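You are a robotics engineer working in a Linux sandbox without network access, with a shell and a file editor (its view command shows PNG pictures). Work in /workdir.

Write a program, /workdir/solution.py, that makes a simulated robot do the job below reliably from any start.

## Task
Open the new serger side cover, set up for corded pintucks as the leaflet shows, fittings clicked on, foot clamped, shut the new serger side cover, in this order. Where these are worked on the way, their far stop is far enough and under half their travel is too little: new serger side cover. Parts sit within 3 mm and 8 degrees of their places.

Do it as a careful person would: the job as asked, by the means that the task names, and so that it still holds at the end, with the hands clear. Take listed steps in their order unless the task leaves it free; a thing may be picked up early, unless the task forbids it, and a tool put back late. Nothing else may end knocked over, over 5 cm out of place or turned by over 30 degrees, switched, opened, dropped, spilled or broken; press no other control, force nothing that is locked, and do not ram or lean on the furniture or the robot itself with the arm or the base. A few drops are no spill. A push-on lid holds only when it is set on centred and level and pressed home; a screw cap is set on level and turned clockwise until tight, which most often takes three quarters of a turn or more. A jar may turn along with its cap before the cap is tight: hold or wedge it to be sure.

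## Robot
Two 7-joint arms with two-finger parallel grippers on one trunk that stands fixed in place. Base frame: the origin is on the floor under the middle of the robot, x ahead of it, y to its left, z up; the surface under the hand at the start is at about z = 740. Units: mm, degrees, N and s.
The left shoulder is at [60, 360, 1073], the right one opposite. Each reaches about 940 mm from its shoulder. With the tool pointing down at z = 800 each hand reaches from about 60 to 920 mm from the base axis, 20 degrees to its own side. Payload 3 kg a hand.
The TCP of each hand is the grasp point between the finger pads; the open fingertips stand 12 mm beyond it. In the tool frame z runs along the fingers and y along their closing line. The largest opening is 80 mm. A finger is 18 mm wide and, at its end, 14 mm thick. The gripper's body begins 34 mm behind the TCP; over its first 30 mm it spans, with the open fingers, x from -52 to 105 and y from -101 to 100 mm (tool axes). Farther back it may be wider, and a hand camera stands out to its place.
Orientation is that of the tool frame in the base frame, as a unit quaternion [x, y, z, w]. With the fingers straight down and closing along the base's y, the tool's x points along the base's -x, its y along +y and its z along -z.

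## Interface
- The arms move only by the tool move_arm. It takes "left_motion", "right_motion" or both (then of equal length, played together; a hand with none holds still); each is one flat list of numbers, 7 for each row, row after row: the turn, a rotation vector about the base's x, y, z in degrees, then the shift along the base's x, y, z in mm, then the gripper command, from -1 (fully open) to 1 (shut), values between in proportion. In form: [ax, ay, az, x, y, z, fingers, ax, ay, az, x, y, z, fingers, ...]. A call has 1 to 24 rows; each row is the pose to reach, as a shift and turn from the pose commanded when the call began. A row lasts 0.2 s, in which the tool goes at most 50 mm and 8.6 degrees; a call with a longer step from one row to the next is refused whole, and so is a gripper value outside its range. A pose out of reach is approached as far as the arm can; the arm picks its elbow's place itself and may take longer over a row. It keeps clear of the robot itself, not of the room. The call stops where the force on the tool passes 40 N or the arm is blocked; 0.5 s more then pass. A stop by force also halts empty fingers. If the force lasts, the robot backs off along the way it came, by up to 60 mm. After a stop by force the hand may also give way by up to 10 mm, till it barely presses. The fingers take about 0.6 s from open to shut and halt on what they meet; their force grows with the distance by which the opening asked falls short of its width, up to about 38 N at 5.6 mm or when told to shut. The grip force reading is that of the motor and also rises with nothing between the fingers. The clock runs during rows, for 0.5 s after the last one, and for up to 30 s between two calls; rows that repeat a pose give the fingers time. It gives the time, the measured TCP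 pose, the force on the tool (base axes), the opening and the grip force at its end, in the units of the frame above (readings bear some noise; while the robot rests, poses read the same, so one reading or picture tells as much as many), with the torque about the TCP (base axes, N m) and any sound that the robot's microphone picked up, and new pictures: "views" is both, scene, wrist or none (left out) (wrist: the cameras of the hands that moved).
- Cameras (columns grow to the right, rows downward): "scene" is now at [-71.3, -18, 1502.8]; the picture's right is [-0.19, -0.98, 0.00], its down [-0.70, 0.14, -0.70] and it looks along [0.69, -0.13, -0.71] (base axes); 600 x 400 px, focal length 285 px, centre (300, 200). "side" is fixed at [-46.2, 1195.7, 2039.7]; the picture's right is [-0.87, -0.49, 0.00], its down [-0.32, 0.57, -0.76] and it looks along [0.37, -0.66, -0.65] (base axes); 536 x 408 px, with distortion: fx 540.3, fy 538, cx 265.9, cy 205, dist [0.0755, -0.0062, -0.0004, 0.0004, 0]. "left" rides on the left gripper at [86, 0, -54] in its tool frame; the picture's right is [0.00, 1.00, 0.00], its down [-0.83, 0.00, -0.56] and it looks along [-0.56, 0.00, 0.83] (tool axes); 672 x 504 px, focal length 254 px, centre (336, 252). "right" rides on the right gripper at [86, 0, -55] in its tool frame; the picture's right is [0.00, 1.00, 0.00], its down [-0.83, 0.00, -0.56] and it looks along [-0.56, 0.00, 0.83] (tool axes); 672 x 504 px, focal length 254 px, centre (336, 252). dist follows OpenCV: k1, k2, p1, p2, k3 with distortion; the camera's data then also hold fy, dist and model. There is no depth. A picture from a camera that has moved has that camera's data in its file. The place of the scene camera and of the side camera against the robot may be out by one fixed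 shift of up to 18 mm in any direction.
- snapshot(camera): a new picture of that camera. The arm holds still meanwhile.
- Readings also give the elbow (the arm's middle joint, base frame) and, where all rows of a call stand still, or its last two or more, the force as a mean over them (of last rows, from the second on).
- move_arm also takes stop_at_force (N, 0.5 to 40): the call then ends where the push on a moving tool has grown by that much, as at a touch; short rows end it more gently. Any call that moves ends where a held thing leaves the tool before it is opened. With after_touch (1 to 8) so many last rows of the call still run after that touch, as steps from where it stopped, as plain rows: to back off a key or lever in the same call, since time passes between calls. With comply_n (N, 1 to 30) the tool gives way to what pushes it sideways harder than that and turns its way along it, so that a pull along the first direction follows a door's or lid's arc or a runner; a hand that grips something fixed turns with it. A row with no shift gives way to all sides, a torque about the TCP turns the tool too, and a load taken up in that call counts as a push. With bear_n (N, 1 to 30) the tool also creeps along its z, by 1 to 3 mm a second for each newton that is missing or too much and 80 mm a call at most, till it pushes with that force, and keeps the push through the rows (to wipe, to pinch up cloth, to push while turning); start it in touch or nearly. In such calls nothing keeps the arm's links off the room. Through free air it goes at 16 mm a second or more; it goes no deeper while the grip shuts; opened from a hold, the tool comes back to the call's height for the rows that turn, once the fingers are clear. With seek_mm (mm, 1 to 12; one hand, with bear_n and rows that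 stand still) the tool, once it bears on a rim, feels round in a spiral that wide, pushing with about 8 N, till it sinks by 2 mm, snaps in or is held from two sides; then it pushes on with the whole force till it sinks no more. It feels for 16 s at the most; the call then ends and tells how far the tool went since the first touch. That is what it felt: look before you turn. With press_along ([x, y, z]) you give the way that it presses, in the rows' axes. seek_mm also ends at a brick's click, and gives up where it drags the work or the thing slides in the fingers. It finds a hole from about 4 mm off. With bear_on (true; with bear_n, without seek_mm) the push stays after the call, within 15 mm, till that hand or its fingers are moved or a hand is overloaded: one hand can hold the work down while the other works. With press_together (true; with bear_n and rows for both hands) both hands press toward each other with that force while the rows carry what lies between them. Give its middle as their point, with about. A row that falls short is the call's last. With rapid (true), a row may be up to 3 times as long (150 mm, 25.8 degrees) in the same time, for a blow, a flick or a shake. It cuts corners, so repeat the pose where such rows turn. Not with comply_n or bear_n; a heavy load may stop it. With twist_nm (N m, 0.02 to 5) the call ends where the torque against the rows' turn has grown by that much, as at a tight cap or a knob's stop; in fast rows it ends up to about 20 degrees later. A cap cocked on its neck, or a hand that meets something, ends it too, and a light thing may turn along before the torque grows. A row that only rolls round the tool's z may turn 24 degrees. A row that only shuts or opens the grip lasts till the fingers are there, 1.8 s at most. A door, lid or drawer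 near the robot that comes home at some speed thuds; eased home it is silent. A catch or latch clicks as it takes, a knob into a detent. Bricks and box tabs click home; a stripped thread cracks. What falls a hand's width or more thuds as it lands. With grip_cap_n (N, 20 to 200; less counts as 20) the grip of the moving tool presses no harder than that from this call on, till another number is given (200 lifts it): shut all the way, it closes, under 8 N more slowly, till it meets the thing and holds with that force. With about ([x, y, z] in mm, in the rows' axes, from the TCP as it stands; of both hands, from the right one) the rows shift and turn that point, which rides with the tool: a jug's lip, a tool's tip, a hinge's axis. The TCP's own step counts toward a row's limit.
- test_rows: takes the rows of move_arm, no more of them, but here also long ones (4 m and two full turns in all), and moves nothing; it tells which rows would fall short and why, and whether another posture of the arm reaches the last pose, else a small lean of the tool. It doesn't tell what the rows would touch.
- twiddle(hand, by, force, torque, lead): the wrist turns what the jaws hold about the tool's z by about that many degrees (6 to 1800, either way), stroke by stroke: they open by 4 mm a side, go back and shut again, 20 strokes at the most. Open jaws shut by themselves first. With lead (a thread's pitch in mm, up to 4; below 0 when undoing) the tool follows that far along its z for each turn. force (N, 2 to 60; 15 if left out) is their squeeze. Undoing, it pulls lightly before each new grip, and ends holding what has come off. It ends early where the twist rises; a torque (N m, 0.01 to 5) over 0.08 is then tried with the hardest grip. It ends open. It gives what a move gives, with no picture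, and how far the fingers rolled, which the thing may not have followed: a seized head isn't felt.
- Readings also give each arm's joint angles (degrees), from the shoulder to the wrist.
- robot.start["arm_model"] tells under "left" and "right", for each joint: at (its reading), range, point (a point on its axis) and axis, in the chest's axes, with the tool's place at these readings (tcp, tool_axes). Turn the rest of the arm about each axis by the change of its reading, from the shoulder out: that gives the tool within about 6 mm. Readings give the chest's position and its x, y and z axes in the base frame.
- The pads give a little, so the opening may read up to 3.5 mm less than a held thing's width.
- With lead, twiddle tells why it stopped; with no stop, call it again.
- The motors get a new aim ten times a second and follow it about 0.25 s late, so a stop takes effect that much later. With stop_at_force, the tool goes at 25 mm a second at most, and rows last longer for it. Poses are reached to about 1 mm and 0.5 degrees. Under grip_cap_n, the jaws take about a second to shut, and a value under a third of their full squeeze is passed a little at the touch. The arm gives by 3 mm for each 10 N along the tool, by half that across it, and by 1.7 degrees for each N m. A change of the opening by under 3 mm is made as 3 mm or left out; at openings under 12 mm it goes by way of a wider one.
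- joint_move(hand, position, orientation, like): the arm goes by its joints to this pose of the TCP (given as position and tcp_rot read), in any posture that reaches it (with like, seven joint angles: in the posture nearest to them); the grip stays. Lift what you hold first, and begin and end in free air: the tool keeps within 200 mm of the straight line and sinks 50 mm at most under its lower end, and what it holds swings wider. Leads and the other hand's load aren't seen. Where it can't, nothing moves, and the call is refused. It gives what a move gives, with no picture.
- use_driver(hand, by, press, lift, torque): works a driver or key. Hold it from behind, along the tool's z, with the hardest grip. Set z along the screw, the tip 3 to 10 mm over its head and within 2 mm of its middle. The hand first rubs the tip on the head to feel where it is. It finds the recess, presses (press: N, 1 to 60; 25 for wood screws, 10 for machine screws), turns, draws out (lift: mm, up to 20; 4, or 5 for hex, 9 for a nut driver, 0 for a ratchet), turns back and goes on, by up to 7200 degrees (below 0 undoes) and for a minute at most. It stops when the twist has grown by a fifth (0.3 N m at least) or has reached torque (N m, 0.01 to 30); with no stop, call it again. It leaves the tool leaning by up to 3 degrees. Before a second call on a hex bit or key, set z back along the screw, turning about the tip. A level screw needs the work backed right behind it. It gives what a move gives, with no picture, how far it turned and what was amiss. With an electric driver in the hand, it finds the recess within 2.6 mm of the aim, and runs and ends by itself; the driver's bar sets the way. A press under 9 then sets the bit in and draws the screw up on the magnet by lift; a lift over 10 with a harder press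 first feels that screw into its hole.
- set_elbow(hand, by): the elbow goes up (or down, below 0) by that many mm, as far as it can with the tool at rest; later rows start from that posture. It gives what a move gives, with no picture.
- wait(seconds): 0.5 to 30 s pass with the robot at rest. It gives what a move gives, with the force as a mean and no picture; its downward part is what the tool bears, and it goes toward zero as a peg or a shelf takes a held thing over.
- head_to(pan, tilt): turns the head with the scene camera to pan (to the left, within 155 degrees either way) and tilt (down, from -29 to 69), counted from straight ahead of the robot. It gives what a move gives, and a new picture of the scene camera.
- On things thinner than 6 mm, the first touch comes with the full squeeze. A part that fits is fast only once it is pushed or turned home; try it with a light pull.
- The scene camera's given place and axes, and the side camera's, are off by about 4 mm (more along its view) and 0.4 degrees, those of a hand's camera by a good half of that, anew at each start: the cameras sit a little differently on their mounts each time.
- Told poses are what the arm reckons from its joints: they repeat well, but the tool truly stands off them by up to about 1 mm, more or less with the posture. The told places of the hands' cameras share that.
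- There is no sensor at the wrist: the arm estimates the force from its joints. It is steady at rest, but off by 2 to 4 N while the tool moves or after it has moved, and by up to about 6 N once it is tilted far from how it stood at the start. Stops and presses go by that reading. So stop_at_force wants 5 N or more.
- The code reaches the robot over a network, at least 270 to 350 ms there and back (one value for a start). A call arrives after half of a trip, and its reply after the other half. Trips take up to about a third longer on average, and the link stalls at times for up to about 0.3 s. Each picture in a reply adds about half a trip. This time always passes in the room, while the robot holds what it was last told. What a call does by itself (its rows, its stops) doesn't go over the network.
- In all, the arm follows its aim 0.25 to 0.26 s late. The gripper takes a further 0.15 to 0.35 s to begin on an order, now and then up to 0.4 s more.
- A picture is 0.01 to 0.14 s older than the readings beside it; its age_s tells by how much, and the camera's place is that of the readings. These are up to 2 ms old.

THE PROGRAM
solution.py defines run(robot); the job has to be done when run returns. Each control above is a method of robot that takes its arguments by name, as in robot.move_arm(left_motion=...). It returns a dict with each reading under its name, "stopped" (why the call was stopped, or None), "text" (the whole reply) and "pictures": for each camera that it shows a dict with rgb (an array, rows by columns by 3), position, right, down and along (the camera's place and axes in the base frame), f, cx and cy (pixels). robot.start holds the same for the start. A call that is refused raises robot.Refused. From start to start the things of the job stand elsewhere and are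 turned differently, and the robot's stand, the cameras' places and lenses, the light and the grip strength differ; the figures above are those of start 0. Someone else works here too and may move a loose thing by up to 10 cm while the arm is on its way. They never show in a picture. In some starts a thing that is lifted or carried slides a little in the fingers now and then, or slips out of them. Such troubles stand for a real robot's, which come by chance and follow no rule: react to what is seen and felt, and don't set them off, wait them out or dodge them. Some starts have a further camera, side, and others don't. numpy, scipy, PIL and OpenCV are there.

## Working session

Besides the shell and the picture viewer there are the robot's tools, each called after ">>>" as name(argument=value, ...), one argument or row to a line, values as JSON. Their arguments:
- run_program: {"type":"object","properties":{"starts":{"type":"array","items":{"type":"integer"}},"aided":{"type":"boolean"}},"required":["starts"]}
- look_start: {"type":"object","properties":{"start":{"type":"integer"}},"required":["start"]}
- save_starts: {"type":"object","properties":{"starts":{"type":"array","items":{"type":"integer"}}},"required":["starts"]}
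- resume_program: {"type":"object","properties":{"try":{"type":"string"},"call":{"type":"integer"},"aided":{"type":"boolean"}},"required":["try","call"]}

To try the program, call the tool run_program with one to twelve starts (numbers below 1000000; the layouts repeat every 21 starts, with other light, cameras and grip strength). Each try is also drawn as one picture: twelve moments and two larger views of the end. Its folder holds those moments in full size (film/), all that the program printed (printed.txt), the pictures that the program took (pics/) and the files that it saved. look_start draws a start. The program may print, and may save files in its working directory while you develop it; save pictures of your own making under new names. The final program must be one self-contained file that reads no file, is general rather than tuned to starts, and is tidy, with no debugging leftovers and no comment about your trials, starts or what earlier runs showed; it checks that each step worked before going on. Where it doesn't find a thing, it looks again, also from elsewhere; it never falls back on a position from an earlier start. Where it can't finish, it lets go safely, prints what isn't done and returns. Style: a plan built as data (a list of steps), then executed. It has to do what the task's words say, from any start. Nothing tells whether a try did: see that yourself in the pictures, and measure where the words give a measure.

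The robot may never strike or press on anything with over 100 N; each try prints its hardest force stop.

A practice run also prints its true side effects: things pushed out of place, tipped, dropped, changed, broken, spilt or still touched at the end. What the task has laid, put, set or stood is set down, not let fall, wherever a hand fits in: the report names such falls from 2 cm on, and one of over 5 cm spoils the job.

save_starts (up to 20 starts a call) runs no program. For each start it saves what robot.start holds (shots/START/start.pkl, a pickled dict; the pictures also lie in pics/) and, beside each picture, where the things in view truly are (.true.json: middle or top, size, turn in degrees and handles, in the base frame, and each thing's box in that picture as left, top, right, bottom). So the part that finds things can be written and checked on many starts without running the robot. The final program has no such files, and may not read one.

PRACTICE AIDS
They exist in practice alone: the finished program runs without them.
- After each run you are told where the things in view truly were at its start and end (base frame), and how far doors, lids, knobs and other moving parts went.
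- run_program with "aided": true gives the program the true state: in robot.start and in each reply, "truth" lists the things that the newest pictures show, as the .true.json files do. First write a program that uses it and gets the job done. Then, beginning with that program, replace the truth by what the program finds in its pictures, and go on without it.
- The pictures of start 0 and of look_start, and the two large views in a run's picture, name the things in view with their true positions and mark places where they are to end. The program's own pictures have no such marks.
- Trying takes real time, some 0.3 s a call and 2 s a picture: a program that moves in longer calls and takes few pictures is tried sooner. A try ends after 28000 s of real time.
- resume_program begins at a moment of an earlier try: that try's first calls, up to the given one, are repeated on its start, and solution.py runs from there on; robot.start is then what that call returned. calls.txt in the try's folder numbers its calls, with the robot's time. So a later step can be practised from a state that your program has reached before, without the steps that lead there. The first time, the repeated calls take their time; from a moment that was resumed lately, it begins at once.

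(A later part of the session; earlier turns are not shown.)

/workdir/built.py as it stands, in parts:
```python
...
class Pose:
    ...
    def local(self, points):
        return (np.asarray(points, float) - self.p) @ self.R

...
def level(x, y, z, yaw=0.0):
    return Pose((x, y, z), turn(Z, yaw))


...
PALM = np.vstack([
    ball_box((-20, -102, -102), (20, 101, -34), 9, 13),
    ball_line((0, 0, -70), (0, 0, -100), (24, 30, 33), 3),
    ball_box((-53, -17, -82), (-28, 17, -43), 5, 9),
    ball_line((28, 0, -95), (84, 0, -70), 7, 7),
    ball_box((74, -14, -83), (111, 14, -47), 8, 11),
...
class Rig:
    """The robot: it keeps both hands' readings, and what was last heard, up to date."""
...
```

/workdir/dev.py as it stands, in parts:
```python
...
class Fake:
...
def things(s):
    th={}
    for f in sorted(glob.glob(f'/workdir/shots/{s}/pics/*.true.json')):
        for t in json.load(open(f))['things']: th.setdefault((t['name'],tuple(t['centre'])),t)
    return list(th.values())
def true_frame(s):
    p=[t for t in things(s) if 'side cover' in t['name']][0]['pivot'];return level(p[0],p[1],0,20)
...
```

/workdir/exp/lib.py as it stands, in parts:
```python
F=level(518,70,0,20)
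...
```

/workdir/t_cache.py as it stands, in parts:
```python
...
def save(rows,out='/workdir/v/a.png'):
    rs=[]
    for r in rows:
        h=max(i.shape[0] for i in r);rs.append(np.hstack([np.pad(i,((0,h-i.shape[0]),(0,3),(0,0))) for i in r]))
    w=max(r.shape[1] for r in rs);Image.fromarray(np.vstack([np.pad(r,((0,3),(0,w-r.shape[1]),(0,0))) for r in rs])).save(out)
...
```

View /workdir/v/a.png

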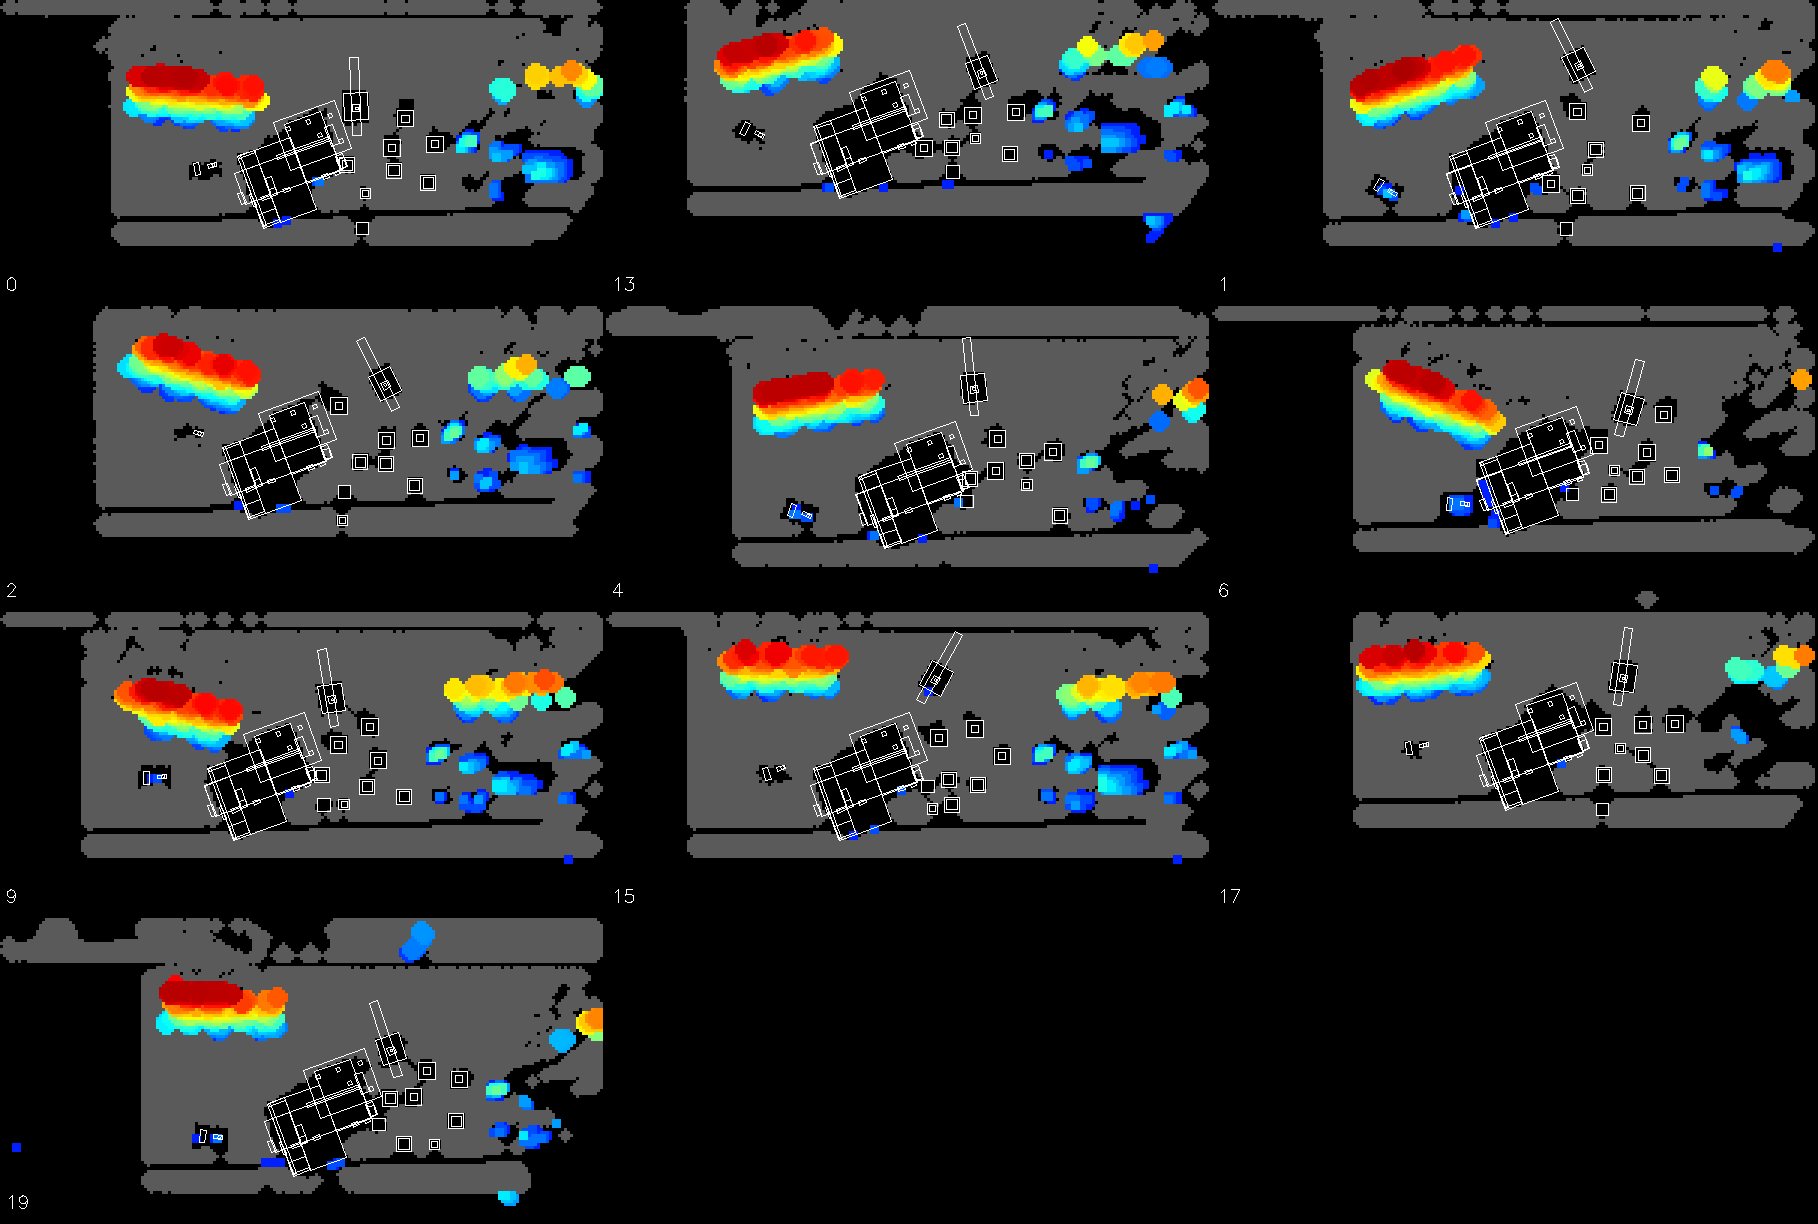

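```bash
cd /workdir && ls -la exp; cat exp/e5.py exp/e6.py exp/e7.py
```

```text
total 72
drwxr-xr-x  2 agent agent 4096 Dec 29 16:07 .
drwxr-xr-x 10 agent agent 4096 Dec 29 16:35 ..
-rw-r--r--  1 agent agent  353 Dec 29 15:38 e10.py
-rw-r--r--  1 agent agent  971 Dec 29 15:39 e11.py
-rw-r--r--  1 agent agent 1153 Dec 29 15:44 e12.py
-rw-r--r--  1 agent agent 1301 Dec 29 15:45 e13.py
-rw-r--r--  1 agent agent 1417 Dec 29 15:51 e14.py
-rw-r--r--  1 agent agent 1819 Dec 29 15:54 e15.py
-rw-r--r--  1 agent agent 1979 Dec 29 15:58 e16.py
-rw-r--r--  1 agent agent 2988 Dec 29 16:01 e17.py
-rw-r--r--  1 agent agent 2135 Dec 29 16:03 e18.py
-rw-r--r--  1 agent agent  861 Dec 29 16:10 e19.py
-rw-r--r--  1 agent agent 2289 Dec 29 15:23 e5.py
-rw-r--r--  1 agent agent  815 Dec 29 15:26 e6.py
-rw-r--r--  1 agent agent 1224 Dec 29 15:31 e7.py
-rw-r--r--  1 agent agent 1446 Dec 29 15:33 e8.py
-rw-r--r--  1 agent agent  858 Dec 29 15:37 e9.py
-rw-r--r--  1 agent agent 1654 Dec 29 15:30 lib.py


def run(robot):
    rig=Rig(robot);L=rig.left;R=rig.right
    S=serger_solids(F,0)
    LOW=(9,0,12)
    foot=level(593,250,760,-81)
    g=placed(pointing(9,30),foot.at((0,-8,-2.5)),LOW)
    L.opening=34
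    travel(L,S,g.shifted(60*Z),views='wrist');info(L,'over foot','foot')
    L.go(g,step=10,stop_at_force=8,settle=2,views='wrist');info(L,'at foot','foot')
    L.grip(0,views='wrist');info(L,'grip','foot')
    L.go(g.shifted(40*Z),step=10,settle=2,views='wrist');info(L,'lift','foot')
    p=mp(-60-8,-70.3,854,0,30,LOW)
    travel(L,S,p.shifted(20*Z-15*U),views='wrist');info(L,'over plate','foot')
    L.go(p.shifted(5*Z),step=10)
    L.go(p.shifted(-3*Z),step=1,stop_at_force=6,views='wrist');info(L,'down','foot')
    L.grip(28,views='wrist');info(L,'open','foot')
    L.go(L.aim.shifted(20*Z-15*U),step=10,settle=2,views='wrist');info(L,'up','foot')
    guide=level(605,200,756,-81)
    g=placed(pointing(-81,0),guide.at((3,0,3)),(0,0,12))
    L.opening=26
    travel(L,S,g.shifted(50*Z),views='wrist');info(L,'over guide','guide')
    L.go(g,step=10,stop_at_force=8,settle=2,views='wrist');info(L,'at guide','guide')
    L.grip(0,views='wrist');info(L,'grip','guide')
    L.go(g.shifted(40*Z),step=10,settle=2,views='wrist');info(L,'lift','guide')
    p=mp(-10,260,743,-110,0,(0,0,12))
    travel(L,S,p.shifted(30*Z));L.go(p.shifted(5*Z),step=10)
    L.go(p.shifted(-3*Z),step=1,stop_at_force=6,views='wrist');info(L,'down','guide')
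    L.grip(26);L.go(L.aim.shifted(50*Z),settle=2,views='wrist');info(L,'up','guide')
    # cover
    def tab(a,out=0):
        cover=F@Pose(HINGE,turn(X,-a))
        return placed(pointing(109.9,-(80-a/5)),cover.at((-29.5,5.5+out,83)),(7,0,8))
    L.opening=56
    travel(L,S,tab(0,50),views='wrist');info(L,'before tab','cover')
    L.go(tab(0),step=5,stop_at_force=8,settle=2,views='wrist');info(L,'at tab','cover')
    L.grip(0);info(L,'grip')
    for a0 in (0,10,20,30,40,50):
        ok=L.play([tab(a) for a in np.arange(a0+2,min(a0+10,58)+1,2)]+[tab(min(a0+10,58))],stop_at_force=25,views='both');info(L,f'pull {a0+10}','cover')
        if not ok:break
    L.grip(56);L.go(L.aim.backed(40),settle=2,views='both');info(L,'off','cover')
    S=serger_solids(F,55)
    travel(L,S,mp(-100,-70,900,0,35),views='wrist');info(L,'see foot','foot')


def run(robot):
    rig=Rig(robot);L=rig.left;R=rig.right
    S=serger_solids(F,55)
    LOW=(9,0,12)
    # right camera watches
    travel(R,S,look(R,(-130,-230,1020),(-40,-70,860),(0,0,1)),views='wrist')
    def toe(u,z=0): return mp(u-16,-70.3,854.8+z,0,48,LOW)
    L.opening=30
    travel(L,S,toe(-60.8,20).shifted(-15*U))
    L.go(toe(-60.8,4),step=8)
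    L.go(toe(-60.8,-4),step=1,stop_at_force=6);info(L,'touch','foot')
    z=F.local(L.pose.at(LOW))[2]-854+0.3;print('z',z)
    L.go(toe(-60.8,z),settle=1)
    L.grip(0,views='wrist');info(L,'grip','foot')
    for u in (-50,-42,-36,-33,-31,-29,-27,-25):
        ok=L.go(toe(u,z),step=1,stop_at_force=20,settle=2);info(L,f'push {u}')
        rig.call('snapshot',camera='right');print(tr(rig,'tuck foot'))
        if not ok:break
    print(rig.reply['text'])


def run(robot):
    rig=Rig(robot);L=rig.left;R=rig.right
    S=serger_solids(F,55)
    LOW=(9,0,12)
    L.opening=0
    L.go(L.aim.shifted(-4*U),step=1,settle=2)
    L.grip(28);L.go(L.aim.shifted(-25*U+15*Z),step=8,settle=1,views='wrist');info(L,'off','tuck foot')
    rig.call('snapshot',camera='right');print(tr(rig,'tuck foot'))
    R.go(R.aim.shifted(-150*V+50*Z))
    L.opening=0
    def knob(a,up=0):
        k=Pose(LEVER_PIVOT,turn(Y,-a)).at((-23,0,0))
        return mp(k[0]-10,33.5,k[2]+8+up,89.9,-78,(-9,0,12)).shifted(3.7*V)
    travel(L,S,knob(0,12).shifted(30*V),views='wrist');info(L,'before','lever','tuck foot')
    L.go(knob(0,6),step=6,stop_at_force=8,views='wrist');info(L,'over','lever','tuck foot')
    travel(R,S,look(R,(-200,-130,930),(-30,-70,860),(0,0,1)),views='wrist')
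    for a in (0,10,20,30,40,50,60):
        ok=L.go(knob(a),step=1.5,stop_at_force=25,settle=1,views='wrist');info(L,f'lever {a}','lever')
        rig.call('snapshot',camera='right');print(tr(rig,'tuck foot','presser bar'))
        if not ok:break
    L.go(L.aim.shifted(5*Z),L.aim.shifted(8*Z+40*V),step=8,views='wrist');info(L,'off','lever')
    rig.call('snapshot',camera='right');print(tr(rig,'tuck foot','presser bar'))
```

```bash
cd /workdir && cat exp/lib.py exp/e11.py exp/e12.py exp/e13.py exp/e16.py exp/e17.py exp/e18.py
```

```text
F=level(518,70,0,20)
def placed(R,point,tip=(0,0,0)): return Pose(np.asarray(point,float)-R@np.asarray(tip,float),R)
def mp(u,v,z,az,tilt,tip=(0,0,0)): return placed(pointing(az+20,tilt),F.at((u,v,z)),tip)
U,V=F.R[:,0],F.R[:,1]
def r1(x): return np.round(x,1).tolist()
def tr(rig,*names):
    T=rig.reply.get('truth') or []
    T=T if isinstance(T,list) else T['things']
    return [(t['name'][-10:],r1(F.local(t['centre'])),t.get('now',t.get('yaw')),t.get('tilt')) for t in T if any(n in t['name'] for n in names)]
def info(h,tag,*names):
    r=h.rig.reply
    extra=[l for l in r['text'].splitlines() if l.split(':')[0] not in KNOWN and not l.startswith(('left_','right_','left j','right j'))]
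    print(tag,'t',r['time'],r1(F.local(h.pose.p)),'F',r1(h.force@F.R),'gap',h.gap,extra,tr(h.rig,*names) if names else '')
KNOWN=('time','chest position','chest axes','head pan, tilt')
def travel(h,S,goal,then=(),**k):
    hubs=[F.at((-230,150,0)),F.at((-230,-100,0))] if h.side=='left' else [F.at((-200,-450,0)),F.at((-250,-300,0))]
    found=h.plan(list(S.values())+[(h.rig.left if h.side=='right' else h.rig.right).bulk()],goal,hubs,then)
    if not found: raise Trouble('no way')
    pred=h.chain.follow(h.sweep(h.aim,found[0],20,6),h.joints)[-1]
    h.must_go(*found[0],settle=1,**k)
    print('  way',len(found[0]),'q',r1(h.joints),'dq',np.round(h.joints-pred),'off',r1(h.pose.p-goal.p))
def look(h,eye,target,down,**k):
    a=unit(F.at(target)-F.at(eye));d=F.R@np.asarray(down,float);d=unit(d-a*(d@a))
    cam=Pose(F.at(eye),np.array([np.cross(d,a),d,a]).T)
    p=cam@HAND_CAMERA.inverse()
    return Pose(p.p,Rotation.from_matrix(p.R).as_matrix())


def run(robot):
    rig=Rig(robot);L=rig.left;R=rig.right
    S=serger_solids(F,55)
    LOW=(9,0,12)
    guide=level(420,315,740,-90)
    g=placed(pointing(0,28),guide.at((4,-2.5,6.3)),LOW)
    L.opening=22
    L.go(g.shifted(15*Z),step=8)
    L.go(g,step=6,stop_at_force=8,settle=2,views='wrist');info(L,'at guide','guide')
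    L.grip(0,views='wrist');info(L,'grip','guide')
    L.go(g.shifted(40*Z),step=10,settle=2,views='wrist');info(L,'lift','guide')
    p=mp(-74-2.5,-70.5,849+6.5,0,28,LOW)
    travel(L,S,p.shifted(25*Z),views='wrist');info(L,'over pocket','guide')
    L.go(p.shifted(9*Z),step=5,settle=1,views='wrist');info(L,'near','guide')
    for z in (5,3,1,-1,-3,-5,-7,-9):
        ok=L.go(p.shifted(z*Z),step=1,stop_at_force=25,settle=1,views='wrist');info(L,f'down {z}','guide')
        if not ok or L.force[2]>25:break
    L.grip(22,views='wrist');info(L,'open','guide')
    L.go(L.aim.shifted(25*Z),step=8,settle=1,views='wrist');info(L,'up','guide')


def run(robot):
    rig=Rig(robot);L=rig.left;R=rig.right
    S=serger_solids(F,55)
    LOW=(9,0,12)
    guide=level(420,315,740,-90)
    g=placed(pointing(0,28),guide.at((4,-2.5,6.3)),LOW)
    L.opening=14
    L.go(g.shifted(15*Z),step=8,settle=3)
    L.go(g.shifted(2*Z),step=6,settle=1)
    L.go(g.shifted(-5*Z),step=0.7,stop_at_force=5,views='wrist');info(L,'touch','guide')
    z=L.pose.at(LOW)[2]-740;print('corner',z)
    g=placed(pointing(0,28),guide.at((4,-2.5,z+0.3)),LOW)
    L.go(g,settle=2)
    L.grip(0,views='wrist');info(L,'grip','guide')
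    L.go(g.shifted(40*Z),step=10,settle=2,views='wrist');info(L,'lift','guide')
    p=mp(-74.2-2.5,-70.7,849+z,0,28,LOW)
    travel(L,S,p.shifted(25*Z),views='wrist');info(L,'over pocket','guide')
    L.go(p.shifted(9*Z),step=5,settle=1,views='wrist');info(L,'near','guide')
    for dz in (5,3,1,-1,-3,-5,-7,-9):
        ok=L.go(p.shifted(dz*Z),step=1,stop_at_force=25,settle=1,views='wrist');info(L,f'down {dz}','guide')
        if not ok or L.force[2]>12:break
    L.grip(16,views='wrist');info(L,'open','guide')
    L.go(L.aim.shifted(25*Z),step=8,settle=1,views='wrist');info(L,'up','guide')


def run(robot):
    rig=Rig(robot);L=rig.left;R=rig.right
    S=serger_solids(F,55)
    LOW=(9,0,12)
    L.opening=16
    L.grip(0)
    p=mp(-74.2,-70.7,864.5,0,28,LOW)
    L.go(p.shifted(4*Z),step=5,settle=1)
    L.go(p.shifted(-4*Z),step=1,stop_at_force=5,views='wrist');info(L,'touch','guide')
    print(F.local(L.pose.at(LOW)))
    for k in range(8):
        ok=L.go(L.aim.shifted(-2*Z),step=1,settle=1,views='wrist');info(L,f'down {k}','guide')
        if not ok or rig.sounds:break
    L.go(p.shifted(25*Z),step=8,settle=1,views='wrist');info(L,'up','guide')
    def tab(a,out=0):
        cover=F@Pose(HINGE,turn(X,-a))
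        return placed(pointing(109.9,-(80-a/5)),cover.at((-29.5,5.5+out,83)),(7,0,8))
    L.opening=56
    travel(L,S,tab(55).backed(40),views='wrist');info(L,'before tab','side cover')
    L.go(tab(55),step=5,stop_at_force=8,settle=2,views='wrist');info(L,'at tab','side cover')
    L.grip(0);info(L,'grip')
    for a0,a1 in ((55,30),(30,10),(10,4),(4,2),(2,0),(0,-2),(-2,-4),(-4,-6)):
        ok=L.play([tab(a) for a in np.linspace(a0,a1,int(abs(a1-a0)/2)+2)[1:]]+[tab(a1)],stop_at_force=25,views='both');info(L,f'push {a1}','side cover')
        if not ok or len(rig.sounds)>1:break
    L.grip(56);L.go(L.aim.backed(40),settle=2,views='both');info(L,'off','side cover')


def press(h,tag,p,names,n=14,lim=38):
    for k in range(n):
        before=len(h.rig.sounds)
        ok=h.go(h.aim.shifted(-2.5*Z),step=1.3,settle=1);info(h,f' {tag} push {k}')
        if not ok or len(h.rig.sounds)>before or h.force[2]>lim:break
def move(R,S,name,xy,h,open_,t,a1,pin,zseat,a2,hover,lim=38,r=25):
    g=Pose((*xy,740+h),pointing(a1,t))
    R.opening=open_
    travel(R,S,g.shifted(60*Z),views='wrist')
    R.go(g,step=10,stop_at_force=8,settle=2);R.grip(0,views='wrist');info(R,'grip '+name)
    R.go(g.shifted(130*Z),step=20,settle=1)
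    p=Pose(F.at((*pin,zseat+h)),pointing(a2,t))
    R.load=carried(np.array([(0,0,-h+r,r),(0,0,-h/2,r)]),Pose((0,0,0),g.R.T))
    travel(R,S,p.shifted(hover*Z),views='wrist');info(R,'over '+name);R.load=NO_LOAD
    R.go(p.shifted(-4*Z),step=4,stop_at_force=6,views='wrist');info(R,'touch '+name)
    print('base z',R.pose.p[2]-h)
    press(R,name,p,(),lim=lim)
    print('base z',R.pose.p[2]-h)
    R.go(R.pose,settle=1)
    R.grip(open_);R.go(p.shifted(hover*Z),step=15,settle=1,views='wrist');info(R,'up '+name,name)
def run(robot):
    rig=Rig(robot);L=rig.left;R=rig.right
    L.opening=0;R.opening=50
    S=serger_solids(F,55)
    S['c']=Post(F.at((*CONE_PINS[2],952)),112,28,15)
    S['bar']=Block(level(830,-279,0,3),(-130,-15,740),(130,15,930))
    S['c1']=Post((760,-444,740),112,28,15);S['c2']=Post((675,-543,740),112,28,15)
    R.opening=0;R.load=carried(np.array([(0,0,-8,24)]),Pose((0,0,0),R.aim.R.T))
    p=Pose(F.at((*REEL_PIN,949+26)),pointing(100,30))
    travel(R,S,p.shifted(85*Z),views='wrist');info(R,'over reel');R.load=NO_LOAD
    R.go(p.shifted(-4*Z),step=4,stop_at_force=6,views='wrist');info(R,'touch');print('base',R.pose.p[2]-27)
    press(R,'reel',p,(),lim=25)
    R.go(R.pose,settle=1);R.grip(50);R.go(p.shifted(80*Z),step=15,settle=1,views='wrist');info(R,'up','cord reel')
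    S['r']=Post(F.at((*REEL_PIN,949)),36,21)
    move(R,S,'reel cap',(512,-310),19,30,30,60,REEL_PIN,985,100,45,38,9)


def press(h,tag,p,names,n=14,lim=38):
    for k in range(n):
        before=len(h.rig.sounds)
        ok=h.go(h.aim.shifted(-2.5*Z),step=1.3,settle=1);info(h,f' {tag} push {k}')
        if not ok or len(h.rig.sounds)>before or h.force[2]>lim:break
def move(R,S,name,xy,h,open_,t,a1,pin,zseat,a2,hover,lim=38,r=25):
    g=Pose((*xy,740+h),pointing(a1,t))
    R.opening=open_
    travel(R,S,g.shifted(60*Z),views='wrist')
    R.go(g,step=10,stop_at_force=8,settle=2);R.grip(0,views='wrist');info(R,'grip '+name)
    R.go(g.shifted(130*Z),step=20,settle=1)
    p=Pose(F.at((*pin,zseat+h)),pointing(a2,t))
    R.load=carried(np.array([(0,0,-h+r,r),(0,0,-h/2,r)]),Pose((0,0,0),g.R.T))
    travel(R,S,p.shifted(hover*Z),views='wrist');info(R,'over '+name);R.load=NO_LOAD
    R.go(p.shifted(-4*Z),step=4,stop_at_force=6,views='wrist');info(R,'touch '+name)
    print('base z',R.pose.p[2]-h)
    press(R,name,p,(),lim=lim)
    print('base z',R.pose.p[2]-h)
    R.go(R.pose,settle=1)
    R.grip(open_);R.go(p.shifted(hover*Z),step=15,settle=1,views='wrist');info(R,'up '+name,name)
def run(robot):
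    rig=Rig(robot);L=rig.left;R=rig.right
    L.opening=0;R.opening=50
    S=serger_solids(F,55)
    S['c']=Post(F.at((*CONE_PINS[2],952)),112,28,15)
    S['bar']=Block(level(830,-279,0,3),(-130,-15,740),(130,15,930))
    S['c1']=Post((760,-444,740),112,28,15);S['c2']=Post((675,-543,740),112,28,15)
    R.opening=30
    S['r']=Post(F.at((*REEL_PIN,949)),50,21)
    B=level(790.6,-287.5,0,3)
    S['bar']=Block(B,(-90,-8,915),(170,21,930));S['post']=Post(B.at((0,0,740)),65,12);S['base']=Block(B,(-40,-40,740),(40,40,750))
    S['stem']=Post(B.at((0,0,740)),180,3)
    S['c1']=Post((760,-444,740),112,28,15)
    for name,a,b in (('c2',(675,-543),(470,-640)),('c1',(760,-444),(420,-560))):
        S.pop(name);R.opening=55
        g=Pose((*a,833),pointing(0,0));travel(R,S,g.shifted(60*Z));R.go(g,step=15,settle=1);R.grip(0)
        p=Pose((*b,833.5),g.R);R.go(g.shifted(130*Z),p.shifted(130*Z),p.shifted(10*Z),p,step=25,settle=2);R.grip(55);R.go(p.shifted(130*Z))
        S[name]=Post((*b,740),112,28,15)
    R.opening=30
    g=Pose(B.at((0,0,846)),pointing(63,78))
    travel(R,S,g.backed(45),views='wrist');info(R,'before')
    R.go(g,step=8,stop_at_force=8,settle=2,views='wrist');R.grip(0,views='wrist');info(R,'grip','thread bar')
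    R.go(g.shifted(75*Z),step=6,settle=1,stop_at_force=15,views='wrist');info(R,'lift','thread bar')
    R.go(R.aim.backed(60),step=15)
    for k in ('bar','stem'):S.pop(k)
    load=np.vstack([ball_line((-80,5,924),(160,5,924),16,14),ball_line((0,0,754),(0,0,915),4,20)])
    R.load=carried(load,g.inverse()@B)
    p=Pose(F.at((*MAST,1144+96)),pointing(60,78))
    travel(R,S,p.shifted(25*Z),views='wrist');info(R,'over','thread bar');R.load=NO_LOAD
    R.go(p.shifted(5*Z),step=5,settle=1,views='wrist');info(R,'near','thread bar')
    R.go(p.shifted(-110*Z),step=4,stop_at_force=6,views='wrist');info(R,'touch','thread bar');print('depth',p.p[2]-R.pose.p[2])


def press(h,tag,p,names,n=14,lim=38):
    for k in range(n):
        before=len(h.rig.sounds)
        ok=h.go(h.aim.shifted(-2.5*Z),step=1.3,settle=1);info(h,f' {tag} push {k}')
        if not ok or len(h.rig.sounds)>before or h.force[2]>lim:break
def move(R,S,name,xy,h,open_,t,a1,pin,zseat,a2,hover,lim=38,r=25):
    g=Pose((*xy,740+h),pointing(a1,t))
    R.opening=open_
    travel(R,S,g.shifted(60*Z),views='wrist')
    R.go(g,step=10,stop_at_force=8,settle=2);R.grip(0,views='wrist');info(R,'grip '+name)
    R.go(g.shifted(130*Z),step=20,settle=1)
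    p=Pose(F.at((*pin,zseat+h)),pointing(a2,t))
    R.load=carried(np.array([(0,0,-h+r,r),(0,0,-h/2,r)]),Pose((0,0,0),g.R.T))
    travel(R,S,p.shifted(hover*Z),views='wrist');info(R,'over '+name);R.load=NO_LOAD
    R.go(p.shifted(-4*Z),step=4,stop_at_force=6,views='wrist');info(R,'touch '+name)
    print('base z',R.pose.p[2]-h)
    press(R,name,p,(),lim=lim)
    print('base z',R.pose.p[2]-h)
    R.go(R.pose,settle=1)
    R.grip(open_);R.go(p.shifted(hover*Z),step=15,settle=1,views='wrist');info(R,'up '+name,name)
def run(robot):
    rig=Rig(robot);L=rig.left;R=rig.right
    L.opening=0;R.opening=50
    S=serger_solids(F,55)
    S['c']=Post(F.at((*CONE_PINS[2],952)),112,28,15)
    S['bar']=Block(level(830,-279,0,3),(-130,-15,740),(130,15,930))
    S['c1']=Post((760,-444,740),112,28,15);S['c2']=Post((675,-543,740),112,28,15)
    R.opening=0
    R.go(R.pose,settle=1);R.grip(30,views='both');info(R,'open','thread bar')
    R.go(R.aim.backed(35),step=10,settle=1,views='both');info(R,'off','thread bar')
    g=lambda az:Pose(F.at((*MAST,1190)),pointing(az,78))
    R.go(g(60).backed(35),g(20).backed(35),g(-20).backed(35),settle=1,views='both');info(R,'before','thread bar')
    R.go(g(-20),step=8,stop_at_force=8,settle=2,views='wrist');R.grip(0,views='wrist');info(R,'grip','thread bar')
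    for az in (10,40,70,90):
        R.go(g(az),step=8,settle=2,stop_at_force=20,views='both');info(R,f'turn {az}','thread bar')
    press(R,'bar',None,(),lim=38)
    R.go(R.pose,settle=1);R.grip(30);R.go(R.aim.backed(45),step=10,settle=1,views='both');info(R,'off','thread bar')
```

```bash
cd /workdir && cat exp/e19.py; tail -5 runs/007_start0/calls.txt | cut -c1-200; cat runinfo.sh; ls -la --time-style=full-iso runs/027_start1 runs/027_start19 runs/027_start2 | grep -E "solution|printed|film.png"; grep -n "snapshot" -r runs/00[89]_start0/calls.txt | head -3; tail -30 runs/008_start0/printed.txt | cut -c1-220
```

```text
SURVEY={"left":[(430,330,1220,-10,8),(380,90,1200,15,22),(620,230,1220,20,-20),(620,440,1200,-60,10),(680,300,1200,-105,-8)],
        "right":[(430,-450,1220,5,8),(380,-190,1200,-5,22),(660,-380,1220,-30,-20),(620,-620,1200,60,10),(700,-500,1200,105,-8)]}
HOME={"left":(400,380,1250,0,0),"right":(400,-450,1250,0,0)}
def P(x,y,z,a,t): return Pose((x,y,z),pointing(a,t))
def run(robot):
    import pickle
    rig=Rig(robot);out=[]
    for h in (rig.left,rig.right): h.go(P(*HOME[h.side]))
    for h in (rig.left,rig.right):
        for s in SURVEY[h.side]:
            ok=h.go(P(*s),settle=2,views='wrist')
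            if not ok: print(h.side,s,rig.halt)
            out.append((h.side,h.pose.p,h.pose.R,h.gap,h.joints))
        h.go(P(*HOME[h.side]))
    print(np.round(rig.left.joints),np.round(rig.right.joints))
    pickle.dump(out,open('poses.pkl','wb'))
30 87.1 s move_arm
31 89.5 s move_arm
32 91.0 s move_arm
33 97.1 s move_arm
34 99.4 s move_arm
#!/bin/bash
ls -d runs/* | tail -1
-rw-r--r--  1 agent agent 1267693 1970-01-01 00:00:00.000000000 +0000 film.png
-rw-r--r--  1 agent agent      74 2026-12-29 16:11:51.013587581 +0000 printed.txt
-rw-r--r--  1 agent agent   22056 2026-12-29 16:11:13.526585415 +0000 solution.py
-rw-r--r--  1 agent agent 1262144 1970-01-01 00:00:00.000000000 +0000 film.png
-rw-r--r--  1 agent agent      74 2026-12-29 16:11:30.183571092 +0000 printed.txt
-rw-r--r--  1 agent agent   22056 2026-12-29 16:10:54.465928681 +0000 solution.py
-rw-r--r--  1 agent agent 1252732 1970-01-01 00:00:00.000000000 +0000 film.png
-rw-r--r--  1 agent agent      74 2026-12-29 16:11:49.169933221 +0000 printed.txt
-rw-r--r--  1 agent agent   22056 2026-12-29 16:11:12.348167515 +0000 solution.py
runs/008_start0/calls.txt:42:42 115.3 s snapshot
runs/008_start0/calls.txt:44:44 118.8 s snapshot
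runs/008_start0/calls.txt:46:46 121.8 s snapshot
  way 1 q [23.7, -6.8, 4.1, 139.8, 16.7, 38.9, -59.4] dq [-2. -2. -0.  0. -3.  2.  6.] off [4.0, -17.2, 14.4]
  way 1 q [-52.1, -56.1, 109.3, 135.4, 11.1, 18.7, 79.1] dq [ 0. -0.  0. -0.  0.  0. -0.] off [-0.2, -0.5, 0.6]
touch t 108.2 [-80.1, -70.7, 869.9] F [1.2, 0.2, 0.5] gap 29.6 ["stopped in row 7 (left hand): the force on the tool changed by as much as was asked; the commanded pose now lies on the row's line, as far along as the too
z 1.486587134128672
grip t 111.2 [-79.7, -69.9, 871.0] F [1.4, 0.3, 0.0] gap 18.2 [] [(' tuck foot', [-60.8, -70.5, 859.0], -71.0, 0)]
push -50 t 114.9 [-68.8, -70.5, 871.1] F [0.9, -1.0, -0.1] gap 18.2 [] 
[(' tuck foot', [-50.3, -71.1, 859.0], -71.0, 0)]
push -42 t 118.4 [-60.8, -70.2, 871.1] F [0.9, 0.4, 0.2] gap 18.2 [] 
[(' tuck foot', [-41.5, -70.0, 859.0], -71.0, 0)]
push -36 t 121.5 [-55.0, -70.2, 871.3] F [1.2, -0.4, 0.0] gap 18.2 [] 
[(' tuck foot', [-36.4, -70.8, 859.0], -71.0, 0)]
push -33 t 124.1 [-51.8, -70.4, 871.1] F [2.2, -0.6, -0.9] gap 18.2 [] 
[(' tuck foot', [-33.3, -70.9, 859.0], -71.0, 0)]
push -31 t 126.3 [-50.1, -70.0, 871.2] F [2.2, 0.0, -0.8] gap 18.2 [] 
[(' tuck foot', [-31.0, -70.6, 859.0], -71.0, 0)]
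push -29 t 128.5 [-47.7, -70.1, 871.2] F [1.3, 0.1, -1.0] gap 18.2 [] 
[(' tuck foot', [-28.8, -70.4, 859.0], -71.0, 0)]
push -27 t 130.8 [-45.7, -70.2, 871.0] F [1.5, -0.2, -0.3] gap 18.2 [] 
[(' tuck foot', [-26.6, -70.1, 859.0], -71.0, 0)]
push -25 t 132.9 [-44.1, -70.2, 871.3] F [1.7, -0.4, -0.2] gap 18.2 [] 
[(' tuck foot', [-25.7, -70.5, 859.0], -71.0, 0)]
taken
```

```bash
cd /workdir && python - <<'EOF'
from dev import *
for s in range(21):
    r=Rig(Fake(s));F=true_frame(s)
    g=[t for t in things(s) if t['name']=='pintuck guide'][0];f=[t for t in things(s) if t['name']=='corded tuck foot'][0]
    G=level(*g['centre'][:2],0,g['yaw'])
    print(s,np.round(r.left.pose.p),np.round(r.right.pose.p),np.round(F.p[:2]),'guide',np.round(F.local(g['centre'])[:2]),g['yaw'],'foot rel',np.round(G.local(f['centre'])[:2]),f['yaw']-g['yaw'], len(PALM))
EOF
ls runs/007_start0/pics | head -40
```

```text
0 [ 542.  184. 1225.] [ 549. -338. 1184.] [518.  70.] guide [126.  92.] -81.0 foot rel [-51.  -4.] 0.0 315
1 [ 525.  176. 1232.] [ 512. -255. 1237.] [518.  70.] guide [ 79. 221.] -122.0 foot rel [-51.  -5.] 0.0 315
2 [ 516.  197. 1243.] [ 440. -283. 1269.] [568. 120.] guide [197.  60.] -105.0 foot rel [-52.  -5.] 0.0 315
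3 [ 596.  259. 1181.] [ 606. -252. 1234.] [468. 120.] guide [ 24. 105.] -122.0 foot rel [-50.  -4.] 0.0 315
4 [ 664.  193. 1205.] [ 510. -329. 1240.] [468.  20.] guide [ 67. 208.] -111.0 foot rel [-51.  -4.] 0.0 315
5 [ 623.  284. 1255.] [ 589. -230. 1194.] [468. 120.] guide [230. 147.] -55.0 foot rel [-51.  -3.] 0.0 315
6 [ 557.   71. 1234.] [ 450. -392. 1188.] [518. -30.] guide [13. 96.] -94.0 foot rel [-51.  -4.] 0.0 315
7 [ 586.  138. 1250.] [ 545. -310. 1248.] [518.  70.] guide [140. 231.] -89.0 foot rel [-51.  -4.] 0.0 315
8 [ 519.  190. 1212.] [ 459. -158. 1287.] [468. 120.] guide [172. 145.] -54.0 foot rel [-51.  -4.] 0.0 315
9 [ 605.  244. 1193.] [ 569. -232. 1280.] [518. 170.] guide [154. 156.] -90.0 foot rel [-51.  -5.] 0.0 315
10 [ 475.  100. 1286.] [ 430. -283. 1183.] [468.  20.] guide [155. 218.] -96.0 foot rel [-51.  -4.] 0.0 315
11 [ 595.  141. 1232.] [ 561. -404. 1236.] [518.  70.] guide [159.  95.] -53.0 foot rel [-51.  -4.] 0.0 315
12 [ 484.   36. 1288.] [ 576. -395. 1278.] [468.  20.] guide [67. 77.] -118.0 foot rel [-51.  -4.] 0.0 315
13 [ 609.  312. 1244.] [ 538. -156. 1254.] [618. 170.] guide [162. 181.] -117.0 foot rel [-51.  -4.] 0.0 315
14 [ 628.  292. 1203.] [ 615. -264. 1241.] [518. 170.] guide [ 58. 111.] -58.0 foot rel [-51.  -5.] 0.0 315
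15 [ 591.  253. 1260.] [ 576. -182. 1282.] [518. 170.] guide [163. 102.] -73.0 foot rel [-51.  -4.] 0.0 315
16 [ 519.  194. 1227.] [ 521. -285. 1210.] [468. 120.] guide [115.  82.] -112.0 foot rel [-51.  -4.] 0.0 315
17 [ 607.  137. 1251.] [ 527. -375. 1279.] [618. -30.] guide [166. 185.] -83.0 foot rel [-51.  -4.] 0.0 315
18 [ 557.  224. 1190.] [ 497. -221. 1286.] [518. 170.] guide [ 86. 226.] -96.0 foot rel [-52.  -3.] 0.0 315
19 [ 481.   64. 1289.] [ 423. -374. 1216.] [418. -30.] guide [ 79. 195.] -97.0 foot rel [-51.  -3.] 0.0 315
20 [ 604.  203. 1206.] [ 514. -264. 1229.] [518.  70.] guide [ 35. 110.] -106.0 foot rel [-51.  -4.] 0.0 315
000_left.json
000_left.png
000_right.json
000_right.png
000_scene.json
000_scene.png
000_side.json
000_side.png
001_left.json
001_left.png
003_left.json
003_left.png
004_left.json
004_left.png
006_left.json
006_left.png
009_left.json
009_left.png
011_left.json
011_left.png
013_left.json
013_left.png
014_left.json
014_left.png
017_left.json
017_left.png
018_left.json
018_left.png
020_left.json
020_left.png
021_left.json
021_left.png
025_left.json
025_left.png
028_left.json
028_left.png
031_left.json
031_left.png
032_left.json
032_left.png
```

```bash
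cd /workdir && python - <<'EOF'
from t_cache import *
ims=[np.array(Image.open(f'runs/007_start0/pics/{n}_left.png').convert('RGB')) for n in ('001','014','021','028')]
save([ims[:2],ims[2:]])
EOF
```

```text
(no output)
```

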